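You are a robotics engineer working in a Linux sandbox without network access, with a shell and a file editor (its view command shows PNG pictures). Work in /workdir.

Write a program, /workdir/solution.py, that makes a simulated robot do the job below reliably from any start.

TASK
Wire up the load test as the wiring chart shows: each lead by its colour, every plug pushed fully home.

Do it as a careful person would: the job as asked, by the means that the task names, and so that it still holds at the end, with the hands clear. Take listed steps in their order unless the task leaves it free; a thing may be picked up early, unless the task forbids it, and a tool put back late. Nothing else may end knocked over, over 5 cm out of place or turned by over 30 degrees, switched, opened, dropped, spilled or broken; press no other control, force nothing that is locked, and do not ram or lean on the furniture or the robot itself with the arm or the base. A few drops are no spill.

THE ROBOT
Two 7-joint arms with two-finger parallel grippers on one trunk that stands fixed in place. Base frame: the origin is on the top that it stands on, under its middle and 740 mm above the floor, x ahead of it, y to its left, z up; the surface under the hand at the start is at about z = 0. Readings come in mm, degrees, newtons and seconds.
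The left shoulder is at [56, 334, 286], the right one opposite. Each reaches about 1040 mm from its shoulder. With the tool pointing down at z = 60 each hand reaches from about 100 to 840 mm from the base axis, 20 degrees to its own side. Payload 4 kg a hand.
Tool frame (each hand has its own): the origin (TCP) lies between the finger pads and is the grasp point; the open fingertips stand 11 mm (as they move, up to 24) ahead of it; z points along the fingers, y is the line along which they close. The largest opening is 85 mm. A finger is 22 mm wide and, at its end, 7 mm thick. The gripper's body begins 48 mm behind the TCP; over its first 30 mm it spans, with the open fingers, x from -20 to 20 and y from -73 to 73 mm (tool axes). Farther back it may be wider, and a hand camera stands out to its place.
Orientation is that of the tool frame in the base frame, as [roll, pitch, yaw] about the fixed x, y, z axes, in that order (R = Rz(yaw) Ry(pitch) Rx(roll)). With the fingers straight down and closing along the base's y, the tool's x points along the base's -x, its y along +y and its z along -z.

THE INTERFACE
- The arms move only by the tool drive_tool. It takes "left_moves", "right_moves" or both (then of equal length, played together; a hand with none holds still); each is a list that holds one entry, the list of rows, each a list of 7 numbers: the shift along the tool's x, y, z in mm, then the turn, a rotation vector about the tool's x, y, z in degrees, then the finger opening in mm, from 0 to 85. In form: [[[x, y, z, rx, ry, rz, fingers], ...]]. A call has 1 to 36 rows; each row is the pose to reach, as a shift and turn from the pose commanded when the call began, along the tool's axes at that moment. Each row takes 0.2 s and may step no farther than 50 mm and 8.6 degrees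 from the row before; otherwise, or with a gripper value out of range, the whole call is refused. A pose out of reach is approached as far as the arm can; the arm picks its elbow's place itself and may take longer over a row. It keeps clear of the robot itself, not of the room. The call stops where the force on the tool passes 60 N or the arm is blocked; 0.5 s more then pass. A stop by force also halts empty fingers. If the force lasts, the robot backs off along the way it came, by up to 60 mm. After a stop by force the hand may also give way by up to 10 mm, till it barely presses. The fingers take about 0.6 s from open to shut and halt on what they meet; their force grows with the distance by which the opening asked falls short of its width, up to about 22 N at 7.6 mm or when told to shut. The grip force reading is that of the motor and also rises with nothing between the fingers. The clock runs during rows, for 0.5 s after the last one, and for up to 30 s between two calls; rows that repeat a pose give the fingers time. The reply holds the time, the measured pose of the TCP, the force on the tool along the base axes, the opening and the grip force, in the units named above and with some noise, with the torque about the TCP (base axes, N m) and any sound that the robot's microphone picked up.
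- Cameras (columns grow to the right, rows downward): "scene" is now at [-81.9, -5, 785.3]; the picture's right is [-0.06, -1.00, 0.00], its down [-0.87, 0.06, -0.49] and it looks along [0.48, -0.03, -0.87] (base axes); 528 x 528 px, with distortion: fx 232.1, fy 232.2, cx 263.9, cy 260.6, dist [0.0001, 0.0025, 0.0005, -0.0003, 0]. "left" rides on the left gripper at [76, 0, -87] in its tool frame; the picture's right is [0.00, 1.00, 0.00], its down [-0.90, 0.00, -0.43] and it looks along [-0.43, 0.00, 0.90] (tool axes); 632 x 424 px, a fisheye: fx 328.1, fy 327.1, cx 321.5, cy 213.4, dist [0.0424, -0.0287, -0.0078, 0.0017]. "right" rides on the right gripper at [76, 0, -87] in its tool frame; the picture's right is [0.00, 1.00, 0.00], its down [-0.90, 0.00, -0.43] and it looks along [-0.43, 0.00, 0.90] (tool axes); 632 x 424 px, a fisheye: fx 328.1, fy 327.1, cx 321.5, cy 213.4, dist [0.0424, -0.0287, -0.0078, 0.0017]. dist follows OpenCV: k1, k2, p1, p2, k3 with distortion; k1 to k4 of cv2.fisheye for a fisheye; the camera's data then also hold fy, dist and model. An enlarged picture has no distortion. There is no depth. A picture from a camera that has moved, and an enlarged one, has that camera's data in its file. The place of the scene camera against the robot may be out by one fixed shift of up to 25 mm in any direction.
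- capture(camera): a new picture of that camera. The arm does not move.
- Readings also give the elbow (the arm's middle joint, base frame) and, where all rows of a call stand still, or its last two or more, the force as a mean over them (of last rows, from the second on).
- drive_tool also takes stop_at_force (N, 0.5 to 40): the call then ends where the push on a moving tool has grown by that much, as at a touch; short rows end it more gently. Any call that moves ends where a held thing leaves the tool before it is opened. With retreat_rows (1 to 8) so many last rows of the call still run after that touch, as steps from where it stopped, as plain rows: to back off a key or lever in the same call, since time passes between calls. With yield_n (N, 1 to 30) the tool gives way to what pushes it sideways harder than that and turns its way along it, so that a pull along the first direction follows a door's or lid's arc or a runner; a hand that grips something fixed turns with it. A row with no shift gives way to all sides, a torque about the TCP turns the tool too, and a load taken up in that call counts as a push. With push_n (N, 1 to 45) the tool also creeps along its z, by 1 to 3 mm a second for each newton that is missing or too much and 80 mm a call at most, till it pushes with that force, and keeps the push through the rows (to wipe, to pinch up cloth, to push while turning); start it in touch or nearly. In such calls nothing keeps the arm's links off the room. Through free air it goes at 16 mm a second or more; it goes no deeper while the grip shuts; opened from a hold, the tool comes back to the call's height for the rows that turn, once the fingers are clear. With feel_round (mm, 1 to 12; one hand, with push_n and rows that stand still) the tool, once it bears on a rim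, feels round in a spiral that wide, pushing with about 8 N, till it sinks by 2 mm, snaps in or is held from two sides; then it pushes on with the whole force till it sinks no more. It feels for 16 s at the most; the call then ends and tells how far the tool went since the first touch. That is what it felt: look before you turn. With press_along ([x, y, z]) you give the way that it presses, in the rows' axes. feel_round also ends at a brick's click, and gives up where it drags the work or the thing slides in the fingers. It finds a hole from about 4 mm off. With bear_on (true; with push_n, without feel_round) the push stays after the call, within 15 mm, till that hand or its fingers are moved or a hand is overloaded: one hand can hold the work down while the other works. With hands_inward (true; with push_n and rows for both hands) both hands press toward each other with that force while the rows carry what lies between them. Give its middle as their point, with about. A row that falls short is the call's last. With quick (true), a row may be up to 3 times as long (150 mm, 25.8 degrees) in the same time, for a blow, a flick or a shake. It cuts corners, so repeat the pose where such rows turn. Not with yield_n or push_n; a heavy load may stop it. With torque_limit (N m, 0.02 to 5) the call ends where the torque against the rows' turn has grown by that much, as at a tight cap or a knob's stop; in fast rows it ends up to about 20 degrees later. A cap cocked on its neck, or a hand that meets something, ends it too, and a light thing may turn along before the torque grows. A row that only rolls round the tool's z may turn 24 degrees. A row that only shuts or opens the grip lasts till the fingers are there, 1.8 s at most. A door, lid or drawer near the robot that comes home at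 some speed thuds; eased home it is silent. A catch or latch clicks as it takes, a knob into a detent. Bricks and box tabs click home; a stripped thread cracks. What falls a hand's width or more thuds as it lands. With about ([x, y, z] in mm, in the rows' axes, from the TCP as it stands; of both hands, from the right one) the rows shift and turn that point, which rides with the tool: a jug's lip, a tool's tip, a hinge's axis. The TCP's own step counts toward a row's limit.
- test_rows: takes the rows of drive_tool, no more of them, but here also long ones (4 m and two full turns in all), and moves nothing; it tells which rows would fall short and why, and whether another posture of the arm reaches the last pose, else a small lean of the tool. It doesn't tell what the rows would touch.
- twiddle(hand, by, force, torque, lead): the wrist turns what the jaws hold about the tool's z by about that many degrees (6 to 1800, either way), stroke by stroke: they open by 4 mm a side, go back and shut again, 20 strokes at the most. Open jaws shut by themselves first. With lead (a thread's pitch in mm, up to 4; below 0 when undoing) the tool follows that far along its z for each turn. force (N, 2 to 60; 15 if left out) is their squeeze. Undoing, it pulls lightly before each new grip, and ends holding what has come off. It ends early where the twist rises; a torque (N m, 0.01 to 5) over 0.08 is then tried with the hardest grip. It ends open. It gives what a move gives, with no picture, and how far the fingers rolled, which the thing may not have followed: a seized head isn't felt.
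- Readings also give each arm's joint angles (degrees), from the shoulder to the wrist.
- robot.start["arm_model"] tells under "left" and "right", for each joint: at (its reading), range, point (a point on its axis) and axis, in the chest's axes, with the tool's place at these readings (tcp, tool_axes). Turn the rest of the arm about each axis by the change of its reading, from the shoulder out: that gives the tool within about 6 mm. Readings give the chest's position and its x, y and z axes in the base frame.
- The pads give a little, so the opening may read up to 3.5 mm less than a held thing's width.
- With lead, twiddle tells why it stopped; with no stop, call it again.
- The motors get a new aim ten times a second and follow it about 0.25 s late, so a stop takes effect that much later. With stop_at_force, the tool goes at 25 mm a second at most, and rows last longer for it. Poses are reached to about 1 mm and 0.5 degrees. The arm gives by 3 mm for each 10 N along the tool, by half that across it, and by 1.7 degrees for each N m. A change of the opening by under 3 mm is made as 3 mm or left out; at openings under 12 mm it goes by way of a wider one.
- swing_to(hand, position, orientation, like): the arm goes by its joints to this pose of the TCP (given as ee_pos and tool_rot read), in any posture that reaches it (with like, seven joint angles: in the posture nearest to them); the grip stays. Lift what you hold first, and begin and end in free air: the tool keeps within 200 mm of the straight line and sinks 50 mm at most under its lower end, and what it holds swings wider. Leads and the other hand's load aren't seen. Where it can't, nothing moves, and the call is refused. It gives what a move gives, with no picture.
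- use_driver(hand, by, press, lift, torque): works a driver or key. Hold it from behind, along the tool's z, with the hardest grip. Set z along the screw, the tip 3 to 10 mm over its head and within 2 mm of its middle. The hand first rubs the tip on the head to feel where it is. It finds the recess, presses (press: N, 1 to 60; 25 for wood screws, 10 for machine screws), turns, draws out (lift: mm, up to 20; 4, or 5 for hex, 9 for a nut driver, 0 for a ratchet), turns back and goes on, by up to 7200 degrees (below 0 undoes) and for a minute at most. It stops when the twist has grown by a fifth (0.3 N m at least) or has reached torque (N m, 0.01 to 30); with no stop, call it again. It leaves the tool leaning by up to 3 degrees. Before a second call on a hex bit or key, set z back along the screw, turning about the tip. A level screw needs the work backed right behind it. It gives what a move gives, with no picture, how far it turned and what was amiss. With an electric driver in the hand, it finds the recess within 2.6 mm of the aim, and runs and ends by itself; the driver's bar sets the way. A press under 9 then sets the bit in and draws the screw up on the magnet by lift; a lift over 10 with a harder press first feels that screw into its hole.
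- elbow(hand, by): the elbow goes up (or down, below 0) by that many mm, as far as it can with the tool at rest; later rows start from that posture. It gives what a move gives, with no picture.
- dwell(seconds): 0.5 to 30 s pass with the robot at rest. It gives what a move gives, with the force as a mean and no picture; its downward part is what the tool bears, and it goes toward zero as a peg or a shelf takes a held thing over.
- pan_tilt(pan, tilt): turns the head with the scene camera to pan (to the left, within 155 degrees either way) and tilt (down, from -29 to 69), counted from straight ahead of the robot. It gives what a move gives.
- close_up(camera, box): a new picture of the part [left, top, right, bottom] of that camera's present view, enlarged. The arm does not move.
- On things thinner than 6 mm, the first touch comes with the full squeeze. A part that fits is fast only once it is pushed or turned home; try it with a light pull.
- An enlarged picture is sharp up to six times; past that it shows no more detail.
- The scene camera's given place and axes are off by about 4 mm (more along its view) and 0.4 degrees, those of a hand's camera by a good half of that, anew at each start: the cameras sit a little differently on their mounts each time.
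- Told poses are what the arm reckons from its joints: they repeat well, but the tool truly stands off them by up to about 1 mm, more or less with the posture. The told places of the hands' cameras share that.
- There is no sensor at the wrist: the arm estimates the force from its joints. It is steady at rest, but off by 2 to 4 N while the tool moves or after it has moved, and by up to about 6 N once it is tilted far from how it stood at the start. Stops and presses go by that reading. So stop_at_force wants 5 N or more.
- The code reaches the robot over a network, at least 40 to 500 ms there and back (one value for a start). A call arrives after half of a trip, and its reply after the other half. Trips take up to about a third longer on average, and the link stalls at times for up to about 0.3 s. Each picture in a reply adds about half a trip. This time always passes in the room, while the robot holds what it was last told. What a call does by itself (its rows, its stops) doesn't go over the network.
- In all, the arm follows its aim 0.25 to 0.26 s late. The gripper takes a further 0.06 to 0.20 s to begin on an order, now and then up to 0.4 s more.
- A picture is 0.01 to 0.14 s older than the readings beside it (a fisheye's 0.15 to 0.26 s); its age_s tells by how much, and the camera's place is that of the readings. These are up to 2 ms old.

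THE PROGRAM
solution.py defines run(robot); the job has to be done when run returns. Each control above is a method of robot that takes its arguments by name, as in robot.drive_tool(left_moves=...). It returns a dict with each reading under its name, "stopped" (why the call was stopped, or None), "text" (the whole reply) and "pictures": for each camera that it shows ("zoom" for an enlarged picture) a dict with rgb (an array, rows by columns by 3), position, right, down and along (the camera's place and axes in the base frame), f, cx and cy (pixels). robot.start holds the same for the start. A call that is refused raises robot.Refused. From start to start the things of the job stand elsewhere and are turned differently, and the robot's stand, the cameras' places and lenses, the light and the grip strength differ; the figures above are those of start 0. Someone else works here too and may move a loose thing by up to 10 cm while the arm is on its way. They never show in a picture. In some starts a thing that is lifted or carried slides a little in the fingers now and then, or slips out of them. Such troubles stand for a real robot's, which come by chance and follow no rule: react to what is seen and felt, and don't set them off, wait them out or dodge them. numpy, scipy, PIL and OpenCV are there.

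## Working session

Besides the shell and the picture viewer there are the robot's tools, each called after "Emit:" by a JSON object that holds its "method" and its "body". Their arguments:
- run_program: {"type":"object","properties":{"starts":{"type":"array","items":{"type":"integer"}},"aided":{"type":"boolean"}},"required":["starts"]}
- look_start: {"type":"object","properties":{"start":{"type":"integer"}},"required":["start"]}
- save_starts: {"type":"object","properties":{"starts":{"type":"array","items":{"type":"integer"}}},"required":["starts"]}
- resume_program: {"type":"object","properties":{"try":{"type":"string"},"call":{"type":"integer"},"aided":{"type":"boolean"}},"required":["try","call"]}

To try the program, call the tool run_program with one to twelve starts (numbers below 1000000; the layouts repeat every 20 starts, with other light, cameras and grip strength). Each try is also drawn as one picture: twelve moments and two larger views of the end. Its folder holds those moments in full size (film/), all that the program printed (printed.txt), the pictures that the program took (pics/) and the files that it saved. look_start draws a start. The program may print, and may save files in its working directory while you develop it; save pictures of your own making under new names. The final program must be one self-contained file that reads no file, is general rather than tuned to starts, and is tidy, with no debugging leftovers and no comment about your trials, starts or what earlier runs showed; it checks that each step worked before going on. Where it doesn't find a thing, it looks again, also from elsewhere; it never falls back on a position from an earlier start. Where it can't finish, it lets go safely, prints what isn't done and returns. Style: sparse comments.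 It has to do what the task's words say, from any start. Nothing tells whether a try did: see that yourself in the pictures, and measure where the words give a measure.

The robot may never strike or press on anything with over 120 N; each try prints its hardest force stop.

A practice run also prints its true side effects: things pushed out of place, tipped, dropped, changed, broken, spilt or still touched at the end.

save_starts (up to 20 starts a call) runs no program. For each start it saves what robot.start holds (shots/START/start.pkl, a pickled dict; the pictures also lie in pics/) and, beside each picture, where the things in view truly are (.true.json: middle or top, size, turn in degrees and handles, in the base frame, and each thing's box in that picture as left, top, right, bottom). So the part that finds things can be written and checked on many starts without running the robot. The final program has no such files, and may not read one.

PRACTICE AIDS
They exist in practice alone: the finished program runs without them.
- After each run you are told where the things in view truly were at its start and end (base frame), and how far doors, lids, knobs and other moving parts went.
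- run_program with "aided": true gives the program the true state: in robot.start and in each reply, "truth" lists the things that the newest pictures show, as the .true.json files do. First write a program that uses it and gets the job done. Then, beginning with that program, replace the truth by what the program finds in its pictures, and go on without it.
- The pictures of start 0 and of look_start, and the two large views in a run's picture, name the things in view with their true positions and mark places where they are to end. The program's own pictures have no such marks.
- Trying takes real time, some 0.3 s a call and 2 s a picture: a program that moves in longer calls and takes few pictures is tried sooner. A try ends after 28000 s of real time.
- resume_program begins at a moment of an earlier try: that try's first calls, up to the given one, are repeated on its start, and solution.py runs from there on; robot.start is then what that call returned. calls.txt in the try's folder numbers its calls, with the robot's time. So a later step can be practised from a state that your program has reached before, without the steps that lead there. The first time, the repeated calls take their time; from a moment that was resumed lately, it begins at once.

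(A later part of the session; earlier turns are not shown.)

Emit:
{"method": "run_program", "body": {"starts": [82,83,84,85,89,90,91,92,93,94,95,96], "aided": true}}

```text
start 82: the program ran to its end; ended at 753 s after 315 calls; force stops 0; side effects: none; picture: runs/017_start82/film.png
truly, at the start (base frame, mm): red test lead middle [289.0, 17.0, 2.0]; red plug middle [287.0, 232.0, 6.0], turned 76.0 degrees; red plug middle [290.0, -198.0, 6.0], turned 49.0 degrees; black test lead middle [198.0, 123.0, 2.0]; black plug middle [180.0, 337.0, 6.0], turned 130.0 degrees; black plug middle [216.0, -91.0, 6.0], turned 79.0 degrees; yellow test lead middle [151.0, 50.0, 2.0]; yellow plug middle [152.0, 265.0, 6.0], turned 139.0 degrees; yellow plug middle [149.0, -165.0, 6.0], turned 117.0 degrees; green test lead middle [326.0, -34.0, 2.0]; green plug middle [324.0, 181.0, 6.0], turned 51.0 degrees; green plug middle [330.0, -249.0, 6.0], turned 91.0 degrees; blue test lead middle [250.0, -61.0, 2.0]; blue plug middle [250.0, 154.0, 6.0], turned 114.0 degrees; blue plug middle [248.0, -276.0, 6.0], turned 55.0 degrees; bench supply middle [401.0, 288.0, 58.0], turned -89.0 degrees
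truly, at the end (base frame, mm): red test lead middle [249.0, 233.0, 15.0]; red plug middle [358.0, 175.0, 36.0], turned -14.0 degrees; red plug middle [357.0, 314.0, 36.0], turned 128.0 degrees; black test lead middle [244.0, 200.0, 16.0]; black plug middle [358.0, 133.0, 36.0], turned -60.0 degrees; black plug middle [356.0, 266.0, 36.0], turned 126.0 degrees; yellow test lead middle [246.0, 15.0, 16.0]; yellow plug middle [357.0, -54.0, 36.0], turned 90.0 degrees; yellow plug middle [358.0, 73.0, 36.0], turned 105.0 degrees; green test lead middle [246.0, -167.0, 16.0]; green plug middle [358.0, -102.0, 36.0], turned 70.0 degrees; green plug middle [358.0, -211.0, 36.0], turned 91.0 degrees; blue test lead middle [280.0, -115.0, 12.0]; blue plug middle [358.0, 31.0, 36.0], turned 18.0 degrees; blue plug middle [358.0, -259.0, 36.0], turned -108.0 degrees; bench supply middle [423.0, 289.0, 58.0], turned -91.0 degrees
All ten plugs are home.

start 83: the program ran to its end; ended at 756 s after 269 calls; force stops 0; side effects: none; picture: runs/017_start83/film.png
truly, at the start (base frame, mm): red test lead middle [260.0, 103.0, 2.0]; red plug middle [250.0, 317.0, 6.0], turned 78.0 degrees; red plug middle [270.0, -112.0, 6.0], turned 54.0 degrees; black test lead middle [197.0, 101.0, 2.0]; black plug middle [180.0, 315.0, 6.0], turned 129.0 degrees; black plug middle [213.0, -114.0, 6.0], turned 78.0 degrees; yellow test lead middle [172.0, 7.0, 2.0]; yellow plug middle [157.0, 222.0, 6.0], turned 144.0 degrees; yellow plug middle [188.0, -207.0, 6.0], turned 122.0 degrees; green test lead middle [315.0, 8.0, 2.0]; green plug middle [305.0, 223.0, 6.0], turned 75.0 degrees; green plug middle [326.0, -207.0, 6.0], turned 94.0 degrees; blue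 test lead middle [290.0, -70.0, 2.0]; blue plug middle [299.0, 144.0, 6.0], turned 93.0 degrees; blue plug middle [300.0, -285.0, 6.0], turned 73.0 degrees; bench ammeter middle [423.0, -77.0, 50.0], turned -90.0 degrees
truly, at the end (base frame, mm): red test lead middle [247.0, 240.0, 14.0]; red plug middle [358.0, 175.0, 36.0], turned -82.0 degrees; red plug middle [357.0, 309.0, 36.0], turned 179.0 degrees; black test lead middle [244.0, 203.0, 16.0]; black plug middle [358.0, 133.0, 36.0], turned 41.0 degrees; black plug middle [357.0, 261.0, 36.0], turned -142.0 degrees; yellow test lead middle [247.0, 19.0, 16.0]; yellow plug middle [357.0, 73.0, 36.0], turned -34.0 degrees; yellow plug middle [358.0, -53.0, 36.0], turned 141.0 degrees; green test lead middle [245.0, -154.0, 16.0]; green plug middle [358.0, -101.0, 36.0], turned -90.0 degrees; green plug middle [357.0, -212.0, 36.0], turned -110.0 degrees; blue test lead middle [274.0, -114.0, 16.0]; blue plug middle [358.0, -260.0, 36.0], turned 65.0 degrees; blue plug middle [357.0, 31.0, 36.0], turned -112.0 degrees; bench supply middle [423.0, 285.0, 58.0], turned -90.0 degrees
All ten plugs are home.

start 84: the program ran to its end; ended at 2062 s after 771 calls; force stops 0; side effects: none; picture: runs/017_start84/film.png
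truly, at the start (base frame, mm): red test lead middle [304.0, 104.0, 3.0]; red plug middle [283.0, 318.0, 6.0], turned 58.0 degrees; red plug middle [347.0, -106.0, 6.0], turned -56.0 degrees; black test lead middle [208.0, 91.0, 2.0]; black plug middle [209.0, 306.0, 6.0], turned 110.0 degrees; black plug middle [202.0, -124.0, 6.0], turned 86.0 degrees; yellow test lead middle [177.0, -30.0, 2.0]; yellow plug middle [166.0, 184.0, 6.0], turned 119.0 degrees; yellow plug middle [168.0, -245.0, 6.0], turned 93.0 degrees; green test lead middle [320.0, 12.0, 2.0]; green plug middle [335.0, 225.0, 6.0], turned 36.0 degrees; green plug middle [301.0, -201.0, 6.0], turned 141.0 degrees; blue test lead middle [257.0, -90.0, 2.0]; blue plug middle [273.0, 124.0, 6.0], turned 107.0 degrees; blue plug middle [240.0, -304.0, 6.0], turned 50.0 degrees; bench ammeter middle [423.0, -77.0, 50.0], turned -90.0 degrees
truly, at the end (base frame, mm): red test lead middle [248.0, 226.0, 16.0]; red plug middle [357.0, 310.0, 36.0], turned -78.0 degrees; red plug middle [358.0, 176.0, 36.0], turned 159.0 degrees; black test lead middle [246.0, 202.0, 14.0]; black plug middle [358.0, 133.0, 36.0], turned -85.0 degrees; black plug middle [357.0, 262.0, 36.0], turned 116.0 degrees; yellow test lead middle [250.0, -6.0, 17.0]; yellow plug middle [358.0, -101.0, 36.0], turned 91.0 degrees; yellow plug middle [358.0, 74.0, 36.0], turned 118.0 degrees; green test lead middle [211.0, -232.0, 21.0]; green plug middle [248.0, -153.0, 9.0], turned -148.0 degrees; green plug middle [355.0, -213.0, 36.0], turned 92.0 degrees; blue test lead middle [277.0, -118.0, 16.0]; blue plug middle [358.0, 32.0, 36.0], turned 56.0 degrees; blue plug middle [357.0, -261.0, 36.0], turned -117.0 degrees; bench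 supply middle [423.0, 285.0, 58.0], turned -90.0 degrees
Not done: the green lead is not in the ammeter.

start 85: the program ran to its end; ended at 1027 s after 383 calls; force stops 0; side effects: none; picture: runs/017_start85/film.png
truly, at the start (base frame, mm): red test lead middle [260.0, 137.0, 2.0]; red plug middle [240.0, 351.0, 6.0], turned 79.0 degrees; red plug middle [280.0, -77.0, 6.0], turned 54.0 degrees; black test lead middle [195.0, 97.0, 3.0]; black plug middle [205.0, 308.0, 6.0], turned 176.0 degrees; black plug middle [171.0, -110.0, 6.0], turned -100.0 degrees; yellow test lead middle [193.0, -89.0, 2.0]; yellow plug middle [168.0, 124.0, 6.0], turned 114.0 degrees; yellow plug middle [215.0, -302.0, 6.0], turned 127.0 degrees; green test lead middle [314.0, 59.0, 2.0]; green plug middle [312.0, 274.0, 6.0], turned 51.0 degrees; green plug middle [318.0, -156.0, 6.0], turned 91.0 degrees; blue test lead middle [207.0, -26.0, 3.0]; blue plug middle [248.0, 185.0, 6.0], turned 167.0 degrees; blue plug middle [168.0, -237.0, 6.0], turned 31.0 degrees; bench ammeter middle [423.0, -77.0, 50.0], turned -90.0 degrees
truly, at the end (base frame, mm): red test lead middle [247.0, 230.0, 15.0]; red plug middle [357.0, 310.0, 36.0], turned 66.0 degrees; red plug middle [357.0, 172.0, 36.0], turned 103.0 degrees; black test lead middle [246.0, 206.0, 15.0]; black plug middle [357.0, 130.0, 36.0], turned -36.0 degrees; black plug middle [357.0, 262.0, 36.0], turned 138.0 degrees; yellow test lead middle [246.0, 13.0, 16.0]; yellow plug middle [358.0, -53.0, 36.0], turned 26.0 degrees; yellow plug middle [358.0, 70.0, 36.0], turned 159.0 degrees; green test lead middle [245.0, -159.0, 16.0]; green plug middle [357.0, -212.0, 36.0], turned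 79.0 degrees; green plug middle [358.0, -101.0, 36.0], turned 90.0 degrees; blue test lead middle [314.0, -123.0, 18.0]; blue plug middle [357.0, 27.0, 36.0], turned -72.0 degrees; blue plug middle [358.0, -260.0, 36.0], turned -100.0 degrees; bench supply middle [423.0, 285.0, 58.0], turned -90.0 degrees
All ten plugs are home.

start 89: the program ran to its end; ended at 1579 s after 635 calls; force stops 0; side effects: none; picture: runs/017_start89/film.png
truly, at the start (base frame, mm): red test lead middle [251.0, 77.0, 2.0]; red plug middle [256.0, 292.0, 6.0], turned 74.0 degrees; red plug middle [245.0, -138.0, 6.0], turned 48.0 degrees; black test lead middle [147.0, 28.0, 2.0]; black plug middle [143.0, 242.0, 6.0], turned -159.0 degrees; black plug middle [152.0, -187.0, 6.0], turned 44.0 degrees; yellow test lead middle [136.0, 50.0, 3.0]; yellow plug middle [184.0, 257.0, 6.0], turned 154.0 degrees; yellow plug middle [107.0, -157.0, 6.0], turned -146.0 degrees; green test lead middle [271.0, -68.0, 2.0]; green plug middle [273.0, 147.0, 6.0], turned 49.0 degrees; green plug middle [269.0, -283.0, 6.0], turned 90.0 degrees; blue test lead middle [189.0, -79.0, 2.0]; blue plug middle [191.0, 136.0, 6.0], turned 161.0 degrees; blue plug middle [186.0, -294.0, 6.0], turned 33.0 degrees; dummy load middle [354.0, -288.0, 55.0], turned -87.0 degrees
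truly, at the end (base frame, mm): red test lead middle [194.0, 191.0, 29.0]; red plug middle [307.0, 260.0, 36.0], turned -85.0 degrees; red plug middle [300.0, 111.0, 36.0], turned -89.0 degrees; black test lead middle [194.0, 148.0, 19.0]; black plug middle [307.0, 212.0, 36.0], turned 30.0 degrees; black plug middle [301.0, 69.0, 36.0], turned -112.0 degrees; yellow test lead middle [194.0, -56.0, 15.0]; yellow plug middle [302.0, 9.0, 36.0], turned 59.0 degrees; yellow plug middle [308.0, -103.0, 36.0], turned 92.0 degrees; green test lead middle [195.0, -214.0, 15.0]; green plug middle [305.0, -268.0, 36.0], turned 69.0 degrees; green plug middle [308.0, -151.0, 36.0], turned 90.0 degrees; blue test lead middle [228.0, -194.0, 26.0]; blue plug middle [301.0, -33.0, 36.0], turned -89.0 degrees; blue plug middle [306.0, -316.0, 36.0], turned -90.0 degrees; dummy load middle [372.0, -290.0, 55.0], turned -88.0 degrees
All ten plugs are home.

start 90: the program ran to its end; ended at 641 s after 280 calls; force stops 0; side effects: none; picture: runs/017_start90/film.png
truly, at the start (base frame, mm): red test lead middle [287.0, 81.0, 2.0]; red plug middle [303.0, 295.0, 6.0], turned 71.0 degrees; red plug middle [272.0, -133.0, 6.0], turned 45.0 degrees; black test lead middle [214.0, 83.0, 2.0]; black plug middle [261.0, 293.0, 6.0], turned 104.0 degrees; black plug middle [167.0, -127.0, 6.0], turned 65.0 degrees; yellow test lead middle [156.0, -19.0, 2.0]; yellow plug middle [173.0, 195.0, 6.0], turned 136.0 degrees; yellow plug middle [139.0, -233.0, 6.0], turned 114.0 degrees; green test lead middle [324.0, -45.0, 2.0]; green plug middle [318.0, 169.0, 6.0], turned 52.0 degrees; green plug middle [331.0, -260.0, 6.0], turned 92.0 degrees; blue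 test lead middle [235.0, -19.0, 2.0]; blue plug middle [257.0, 194.0, 6.0], turned 78.0 degrees; blue plug middle [230.0, -234.0, 6.0], turned 68.0 degrees; bench supply middle [423.0, 285.0, 58.0], turned -90.0 degrees
truly, at the end (base frame, mm): red test lead middle [248.0, 228.0, 17.0]; red plug middle [358.0, 310.0, 36.0], turned -82.0 degrees; red plug middle [358.0, 175.0, 36.0], turned 95.0 degrees; black test lead middle [245.0, 205.0, 16.0]; black plug middle [358.0, 133.0, 36.0], turned 13.0 degrees; black plug middle [357.0, 262.0, 36.0], turned 174.0 degrees; yellow test lead middle [246.0, 14.0, 15.0]; yellow plug middle [358.0, 73.0, 36.0], turned -54.0 degrees; yellow plug middle [358.0, -53.0, 36.0], turned 176.0 degrees; green test lead middle [243.0, -163.0, 16.0]; green plug middle [357.0, -212.0, 36.0], turned 64.0 degrees; green plug middle [355.0, -101.0, 36.0], turned 90.0 degrees; blue test lead middle [275.0, -113.0, 14.0]; blue plug middle [358.0, -260.0, 36.0], turned 69.0 degrees; blue plug middle [358.0, 31.0, 36.0], turned 108.0 degrees; bench supply middle [424.0, 285.0, 58.0], turned -90.0 degrees
All ten plugs are home.

start 91: the program ran to its end; ended at 729 s after 280 calls; force stops 0; side effects: none; picture: runs/017_start91/film.png
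truly, at the start (base frame, mm): red test lead middle [243.0, 134.0, 2.0]; red plug middle [210.0, 342.0, 6.0], turned 14.0 degrees; red plug middle [289.0, -69.0, 6.0], turned 11.0 degrees; black test lead middle [180.0, 55.0, 2.0]; black plug middle [142.0, 266.0, 6.0], turned 123.0 degrees; black plug middle [218.0, -157.0, 6.0], turned 56.0 degrees; yellow test lead middle [193.0, -86.0, 3.0]; yellow plug middle [208.0, 127.0, 6.0], turned -105.0 degrees; yellow plug middle [206.0, -300.0, 6.0], turned 106.0 degrees; green test lead middle [314.0, -27.0, 2.0]; green plug middle [340.0, 186.0, 6.0], turned 42.0 degrees; green plug middle [290.0, -241.0, 6.0], turned 82.0 degrees; blue test lead middle [273.0, 15.0, 3.0]; blue plug middle [258.0, 225.0, 6.0], turned 145.0 degrees; blue plug middle [256.0, -198.0, 6.0], turned 154.0 degrees; bench supply middle [423.0, 285.0, 58.0], turned -90.0 degrees
truly, at the end (base frame, mm): red test lead middle [249.0, 232.0, 14.0]; red plug middle [358.0, 175.0, 36.0], turned -86.0 degrees; red plug middle [358.0, 310.0, 36.0], turned 89.0 degrees; black test lead middle [245.0, 207.0, 16.0]; black plug middle [358.0, 133.0, 36.0], turned -50.0 degrees; black plug middle [357.0, 262.0, 36.0], turned -179.0 degrees; yellow test lead middle [247.0, 19.0, 15.0]; yellow plug middle [358.0, 73.0, 36.0], turned 64.0 degrees; yellow plug middle [358.0, -53.0, 36.0], turned 117.0 degrees; green test lead middle [247.0, -170.0, 15.0]; green plug middle [358.0, -101.0, 36.0], turned -15.0 degrees; green plug middle [358.0, -221.0, 36.0], turned -112.0 degrees; blue test lead middle [278.0, -124.0, 15.0]; blue plug middle [358.0, 31.0, 36.0], turned -85.0 degrees; blue plug middle [357.0, -269.0, 36.0], turned 144.0 degrees; bench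 supply middle [423.0, 285.0, 58.0], turned -90.0 degrees
All ten plugs are home.

start 92: the program ran to its end; ended at 701 s after 306 calls; force stops 0; side effects: none; picture: runs/017_start92/film.png
truly, at the start (base frame, mm): red test lead middle [324.0, 133.0, 2.0]; red plug middle [308.0, 347.0, 6.0], turned 69.0 degrees; red plug middle [339.0, -81.0, 6.0], turned 39.0 degrees; black test lead middle [177.0, 106.0, 2.0]; black plug middle [134.0, 316.0, 6.0], turned -140.0 degrees; black plug middle [213.0, -104.0, 6.0], turned -79.0 degrees; yellow test lead middle [183.0, -17.0, 3.0]; yellow plug middle [188.0, 198.0, 6.0], turned -92.0 degrees; yellow plug middle [176.0, -232.0, 6.0], turned 112.0 degrees; green test lead middle [319.0, -35.0, 2.0]; green plug middle [315.0, 180.0, 6.0], turned 25.0 degrees; green plug middle [324.0, -250.0, 6.0], turned 89.0 degrees; blue test lead middle [251.0, 64.0, 2.0]; blue plug middle [251.0, 279.0, 6.0], turned 114.0 degrees; blue plug middle [251.0, -151.0, 6.0], turned 56.0 degrees; bench supply middle [423.0, 285.0, 58.0], turned -90.0 degrees
truly, at the end (base frame, mm): red test lead middle [246.0, 236.0, 16.0]; red plug middle [358.0, 310.0, 36.0], turned -84.0 degrees; red plug middle [358.0, 175.0, 36.0], turned 70.0 degrees; black test lead middle [244.0, 190.0, 18.0]; black plug middle [357.0, 133.0, 36.0], turned 90.0 degrees; black plug middle [357.0, 262.0, 36.0], turned 158.0 degrees; yellow test lead middle [246.0, 7.0, 15.0]; yellow plug middle [358.0, 73.0, 36.0], turned 27.0 degrees; yellow plug middle [358.0, -53.0, 36.0], turned -132.0 degrees; green test lead middle [245.0, -150.0, 16.0]; green plug middle [358.0, -101.0, 36.0], turned -90.0 degrees; green plug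 middle [357.0, -211.0, 36.0], turned -118.0 degrees; blue test lead middle [276.0, -115.0, 13.0]; blue plug middle [358.0, 31.0, 36.0], turned -9.0 degrees; blue plug middle [358.0, -259.0, 36.0], turned -121.0 degrees; bench supply middle [423.0, 285.0, 58.0], turned -90.0 degrees
All ten plugs are home.

start 93: the program ran to its end; ended at 959 s after 410 calls; force stops 0; side effects: none; picture: runs/017_start93/film.png
truly, at the start (base frame, mm): red test lead middle [272.0, 154.0, 2.0]; red plug middle [265.0, 369.0, 6.0], turned 77.0 degrees; red plug middle [279.0, -61.0, 6.0], turned 51.0 degrees; black test lead middle [222.0, 147.0, 2.0]; black plug middle [222.0, 362.0, 6.0], turned 125.0 degrees; black plug middle [221.0, -68.0, 6.0], turned 74.0 degrees; yellow test lead middle [147.0, 78.0, 2.0]; yellow plug middle [182.0, 290.0, 6.0], turned 130.0 degrees; yellow plug middle [113.0, -134.0, 6.0], turned 108.0 degrees; green test lead middle [313.0, 69.0, 2.0]; green plug middle [315.0, 283.0, 6.0], turned 49.0 degrees; green plug middle [311.0, -147.0, 6.0], turned 89.0 degrees; blue test lead middle [257.0, 43.0, 2.0]; blue plug middle [258.0, 259.0, 6.0], turned 113.0 degrees; blue plug middle [255.0, -171.0, 6.0], turned 53.0 degrees; bench ammeter middle [423.0, -27.0, 50.0], turned -90.0 degrees
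truly, at the end (base frame, mm): red test lead middle [247.0, 284.0, 15.0]; red plug middle [358.0, 225.0, 36.0], turned -80.0 degrees; red plug middle [358.0, 360.0, 36.0], turned -91.0 degrees; black test lead middle [245.0, 246.0, 17.0]; black plug middle [358.0, 183.0, 36.0], turned -50.0 degrees; black plug middle [358.0, 312.0, 36.0], turned 122.0 degrees; yellow test lead middle [246.0, 74.0, 16.0]; yellow plug middle [358.0, 8.0, 36.0], turned 90.0 degrees; yellow plug middle [358.0, 123.0, 36.0], turned 119.0 degrees; green test lead middle [247.0, -112.0, 14.0]; green plug middle [358.0, -40.0, 36.0], turned 80.0 degrees; green plug middle [358.0, -168.0, 36.0], turned 90.0 degrees; blue test lead middle [278.0, -69.0, 14.0]; blue plug middle [358.0, -216.0, 36.0], turned 21.0 degrees; blue plug middle [358.0, 81.0, 36.0], turned 106.0 degrees; bench supply middle [424.0, 336.0, 58.0], turned -90.0 degrees
All ten plugs are home.

start 94: the program ran to its end; ended at 797 s after 314 calls; force stops 3, the hardest at 72 N; side effects: none; picture: runs/017_start94/film.png
truly, at the start (base frame, mm): red test lead middle [292.0, -21.0, 3.0]; red plug middle [316.0, 192.0, 6.0], turned 127.0 degrees; red plug middle [255.0, -233.0, 6.0], turned -103.0 degrees; black test lead middle [178.0, -2.0, 2.0]; black plug middle [183.0, 212.0, 6.0], turned 149.0 degrees; black plug middle [173.0, -217.0, 6.0], turned 57.0 degrees; yellow test lead middle [181.0, -127.0, 3.0]; yellow plug middle [161.0, 86.0, 6.0], turned 147.0 degrees; yellow plug middle [200.0, -341.0, 6.0], turned -5.0 degrees; green test lead middle [336.0, -134.0, 2.0]; green plug middle [339.0, 80.0, 6.0], turned 49.0 degrees; green plug middle [334.0, -350.0, 6.0], turned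 89.0 degrees; blue test lead middle [274.0, -196.0, 2.0]; blue plug middle [256.0, 16.0, 6.0], turned -129.0 degrees; blue plug middle [296.0, -409.0, 6.0], turned -132.0 degrees; dummy load middle [423.0, -335.0, 55.0], turned -90.0 degrees
truly, at the end (base frame, mm): red test lead middle [248.0, 130.0, 16.0]; red plug middle [358.0, 75.0, 36.0], turned 86.0 degrees; red plug middle [357.0, 209.0, 36.0], turned 90.0 degrees; black test lead middle [245.0, 105.0, 17.0]; black plug middle [358.0, 33.0, 36.0], turned 90.0 degrees; black plug middle [357.0, 161.0, 36.0], turned 111.0 degrees; yellow test lead middle [246.0, -80.0, 16.0]; yellow plug middle [358.0, -27.0, 36.0], turned 75.0 degrees; yellow plug middle [358.0, -153.0, 36.0], turned 177.0 degrees; green test lead middle [245.0, -254.0, 16.0]; green plug middle [358.0, -201.0, 36.0], turned -90.0 degrees; green plug middle [357.0, -312.0, 36.0], turned 92.0 degrees; blue test lead middle [277.0, -212.0, 16.0]; blue plug middle [358.0, -359.0, 36.0], turned 93.0 degrees; blue plug middle [358.0, -69.0, 36.0], turned 97.0 degrees; dummy load middle [424.0, -335.0, 55.0], turned -90.0 degrees
All ten plugs are home.

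start 95: the program ran to its end; ended at 897 s after 368 calls; force stops 0; side effects: none; picture: runs/017_start95/film.png
truly, at the start (base frame, mm): red test lead middle [242.0, 121.0, 2.0]; red plug middle [255.0, 335.0, 6.0], turned 72.0 degrees; red plug middle [230.0, -94.0, 6.0], turned 46.0 degrees; black test lead middle [186.0, 157.0, 2.0]; black plug middle [207.0, 371.0, 6.0], turned 109.0 degrees; black plug middle [164.0, -57.0, 6.0], turned 69.0 degrees; yellow test lead middle [141.0, -48.0, 3.0]; yellow plug middle [96.0, 162.0, 6.0], turned -76.0 degrees; yellow plug middle [179.0, -260.0, 6.0], turned 131.0 degrees; green test lead middle [252.0, 37.0, 2.0]; green plug middle [263.0, 251.0, 6.0], turned 47.0 degrees; green plug middle [241.0, -178.0, 6.0], turned 87.0 degrees; blue test lead middle [123.0, 140.0, 2.0]; blue plug middle [162.0, 351.0, 6.0], turned -88.0 degrees; blue plug middle [83.0, -71.0, 6.0], turned -59.0 degrees; bench supply middle [373.0, 335.0, 58.0], turned -90.0 degrees
truly, at the end (base frame, mm): red test lead middle [201.0, 282.0, 18.0]; red plug middle [308.0, 360.0, 36.0], turned 91.0 degrees; red plug middle [308.0, 225.0, 36.0], turned 113.0 degrees; black test lead middle [199.0, 225.0, 19.0]; black plug middle [307.0, 312.0, 36.0], turned -84.0 degrees; black plug middle [308.0, 183.0, 36.0], turned -174.0 degrees; yellow test lead middle [197.0, 66.0, 14.0]; yellow plug middle [308.0, -3.0, 36.0], turned -4.0 degrees; yellow plug middle [308.0, 123.0, 36.0], turned -91.0 degrees; green test lead middle [196.0, -117.0, 15.0]; green plug middle [308.0, -51.0, 36.0], turned -106.0 degrees; green plug middle [308.0, -161.0, 36.0], turned 91.0 degrees; blue test lead middle [230.0, -77.0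, 27.0]; blue plug middle [308.0, -209.0, 36.0], turned -89.0 degrees; blue plug middle [308.0, 81.0, 36.0], turned 16.0 degrees; bench supply middle [374.0, 335.0, 58.0], turned -90.0 degrees
All ten plugs are home.

start 96: the program ran to its end; ended at 676 s after 283 calls; force stops 0; side effects: none; picture: runs/017_start96/film.png
truly, at the start (base frame, mm): red test lead middle [291.0, 159.0, 2.0]; red plug middle [329.0, 371.0, 6.0], turned 68.0 degrees; red plug middle [266.0, -54.0, 6.0], turned 68.0 degrees; black test lead middle [175.0, 130.0, 2.0]; black plug middle [228.0, 339.0, 6.0], turned 112.0 degrees; black plug middle [121.0, -78.0, 6.0], turned 59.0 degrees; yellow test lead middle [124.0, 121.0, 2.0]; yellow plug middle [178.0, 329.0, 6.0], turned 125.0 degrees; yellow plug middle [69.0, -87.0, 6.0], turned 103.0 degrees; green test lead middle [295.0, 57.0, 3.0]; green plug middle [245.0, 261.0, 6.0], turned -50.0 degrees; green plug middle [300.0, -157.0, 6.0], turned 104.0 degrees; blue test lead middle [248.0, 23.0, 2.0]; blue plug middle [236.0, 237.0, 6.0], turned 117.0 degrees; blue plug middle [259.0, -192.0, 6.0], turned 55.0 degrees; bench ammeter middle [423.0, -27.0, 50.0], turned -90.0 degrees
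truly, at the end (base frame, mm): red test lead middle [248.0, 282.0, 14.0]; red plug middle [358.0, 225.0, 36.0], turned 62.0 degrees; red plug middle [358.0, 360.0, 36.0], turned -91.0 degrees; black test lead middle [247.0, 251.0, 15.0]; black plug middle [357.0, 312.0, 36.0], turned -2.0 degrees; black plug middle [358.0, 183.0, 36.0], turned -90.0 degrees; yellow test lead middle [246.0, 58.0, 16.0]; yellow plug middle [358.0, -3.0, 36.0], turned 7.0 degrees; yellow plug middle [358.0, 123.0, 36.0], turned 170.0 degrees; green test lead middle [246.0, -106.0, 15.0]; green plug middle [358.0, -51.0, 36.0], turned 1.0 degrees; green plug middle [358.0, -161.0, 36.0], turned -153.0 degrees; blue test lead middle [275.0, -61.0, 19.0]; blue plug middle [358.0, -209.0, 36.0], turned -54.0 degrees; blue plug middle [358.0, 81.0, 36.0], turned -123.0 degrees; bench supply middle [424.0, 335.0, 58.0], turned -90.0 degrees
All ten plugs are home.
```

```bash
cd /workdir; python dev/brief.py runs/017_start84 | cut -c1-170 | head -32; python dev/brief.py runs/017_start94 | cut -c1-170; grep "stops so far" runs/017_start94/moves.txt | head -4 | cut -c1-330
```

```text
== 017_start84
026 l blu(273,120,84) [0 11 2.5 4.2]>5H t4 24+
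049 l blu(164,-134,-36) [0 11 2.5 0.5]>9 ly4 t4 24:4 32:4 40:3 FAILED
078 l blu(256,-257,-18) [0 11 2.5 0.5]>9 t5 24+
100 r gre(302,-198,-90) [30 11 2.5 0.5]>8H ly5 t5 24+
124 l gre(190,-68,42) [0 17 2.5 0.5]>7 ly4 h(-1,-1,-10)/0.93 ring [-0.55 8.7 -9.0] 0.17 FAILED
144 l gre(242,-156,0) [0 11 2.5 0.5]>7 ring [-0.34 5.5 -9.2] 0.19 FAILED
164 l gre(249,-154,0) [20 17 2.5 0.5]>7 ring [-0.31 5.0 -6.8] 0.17 FAILED
185 l gre(244,-153,0) [-20 11 2.5 0.5]>7 c3.5 ring [-0.55 8.7 8.5] 0.19 FAILED
206 HAUL left green [206 -154 24 10 0 0] [189 -70 38 0 0 0] g2.0
217 l gre(231,-68,0) [0 11 2.5 0.5]>7 ring [-0.34 5.5 -10.2] 0.20 FAILED
237 l gre(250,-153,-6) [0 11 2.5 0.5]>7 c5.5 ring [-0.58 9.2 -9.0] 0.17 FAILED
257 HAUL left green [253 -238 24 30 0 0] [189 -100 38 0 0 0] g1.2 hooked90
269 l gre(243,-153,-12) [20 11 2.5 0.5]>7 c7.5 ring [-0.28 4.5 -8.0] 0.21 FAILED
290 HAUL left green [152 -194 24 230 0 0] [189 -220 38 180 0 0] g2.0
301 l gre(262,-222,78) [-10 11 2.5 0.5]>7 c8.1 h(2,2,17)/0.58 ring [-0.28 4.5 -11.8] 0.28 FAILED
321 r gre(245,-144,-54) [-40 11 2.5 0.5]>7 c9.8 not FAILED
330 HAUL left green [217 -116 24 -10 0 0] [189 -60 38 0 0 0] g1.2
341 l gre(226,-47,-12) [-20 11 2.5 0.5]>7 ring [-0.33 5.2 -8.8] 0.20 FAILED
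362 r red(285,298,96) [-40 11 2.5 0.5]>0H t3 24+
387 r red(151,98,-54) [20 17 2.5 0.5]>2 ly4 h(-1,-0,-9)/1.0 t4 24:2 32:2 40:1 FAILED
417 r red(245,181,6) [0 11 2.5 0.5]>2 t2 24+
439 r bla(187,-118,-102) [0 11 2.5 0.5]>1H t4 24+
462 l bla(153,107,102) [0 11 2.5 4.2]>3 not FAILED
471 l bla(152,108,102) [-20 11 2.5 4.2]>3 c3.1 not FAILED
480 HAUL right black [136 133 24 -60 0 0] [189 70 38 0 0 0] g2.8
491 r bla(248,66,6) [0 11 2.5 0.5]>3 ly6 t2 24:1 32:1 40+
515 l gre(261,-152,-18) [-20 11 2.5 4.2]>7 c11.3 h(1,0,8)/0.70 ring [-0.31 5.0 -9.2] 0.23 FAILED
536 l yel(149,-200,-90) [20 11 2.5 0.5]>4H t3 24+
560 r yel(154,-94,-48) [-20 11 2.5 0.5]>6 g12.4 ly3 t6 24:4 32:4 40+
585 HAUL left green [188 -172 24 50 0 0] [139 -100 38 0 0 0] g1.6
596 l gre(189,-65,12) [20 11 2.5 0.5]>7 h(1,1,13)/0.65 ring [-0.31 5.0 -10.0] 0.25 FAILED
== 017_start94

026 SWEEP right green [346 28 26 0 30 0] 261
034 SWEEP right green [345 18 26 0 30 0] 260
042 l blu(301,-407,-78) [20 17 2.5 0.5]>5H t6 24+
067 l blu(159,-155,6) [0 11 2.5 0.5]>9 t6 24+
089 r red(316,185,72) [-30 17 2.5 0.5]>2H t4 24+
113 r red(142,150,42) [0 11 2.5 0.5]>0 t5 24+
135 SWEEP left green [346 0 26 0 30 0] 261
143 l yel(205,-340,-84) [20 11 2.5 0.5]>6H ly4 t4 24+
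168 l yel(165,41,30) [20 11 2.5 0.5]>4 ly6 t4 24+
191 l bla(184,203,90) [0 17 2.5 0.5]>1H ly6/0.00/0.12 FAILED
204 r bla(176,-219,-84) [0 24 2.5 0.5]>1H t10 24:8 32+
228 r bla(165,-50,-36) [-30 11 2.5 0.5]>3 ly9 t9 24:5 32+
257 SWEEP left green [338 -211 26 0 30 0] 253
268 l gre(323,-331,-54) [10 24 6 0.5]>8H ly5 t5 24+
292 l gre(173,-100,42) [0 11 2.5 0.5]>7 t7 24+
real 1556.4
028 62 drive r [347.8 27.6 84.9] F[-3.6 -0.70 2.1] g7.2 q[ 66  34  -4 117  64  34  53] el[ 162 -112  630]  ['stops so far: 1, the hardest at 60 N', 'stopped in row 5 (right hand): the force on the tool passed its limit at 60 N (the readings are from after the stop); the commanded pose is now the measured one']
029 64 drive r [347.8 27.6 84.8] F[-2.3 -1.0 1.1] g24.1 q[ 66  34  -4 117  64  34  53] el[ 162 -112  630]  ['stops so far: 1, the hardest at 60 N']
030 66 drive r [322.9 27.5 199.8] F[-2.0 -0.90 1.0] g24.1 q[ 62  21 -14 112  47  50  72] el[ 134 -200  679]  ['stops so far: 1, the hardest at 60 N']
031 70 swing r [419.6 -395.1 492.3] F[-1.0 -0.50 0.60] g24.1 q[ 16 -12  11  90  17  75 149] el[ -25 -360  697]  ['stops so far: 1, the hardest at 60 N']
```

```bash
cd /workdir; ls; ls dev runs; wc -l dev/sol.py; cat solution.py
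```

```text
dev
pics
runs
shots
solution.py
start0
dev:
__pycache__
brief.py
cat.py
dbg.py
ed.py
exp1.py
exp2.py
exp3.py
exp4.py
load.py
m0.png
m1.png
m2.png
m3.png
mont.py
sol.py
sol_v1.py
sol_v2.py
t1.py
t10.py
t11.py
t2.py
t3.py
t4.py
t5.py
t6.py
t7.py
t8.py
t9.py
util.py
v.png

runs:
002_start1
003_start0
004_start0
005_start20
005_start21
005_start22
005_start23
005_start24
005_start25
005_start26
005_start27
005_start28
005_start29
005_start30
005_start31
006_start2
007_start0
007_start14
007_start2
007_start7
008_start0
009_start0
010_start40
010_start41
010_start42
010_start47
011_start0
012_start0
013_start0
014_start0
015_start60
015_start61
015_start62
015_start66
015_start67
015_start68
016_start68
017_start82
017_start83
017_start84
017_start85
017_start89
017_start90
017_start91
017_start92
017_start93
017_start94
017_start95
017_start96
1297 dev/sol.py
import sys; sys.path.insert(0,'/workdir/dev')
import dbg
def run(robot): dbg.auto(robot)
```

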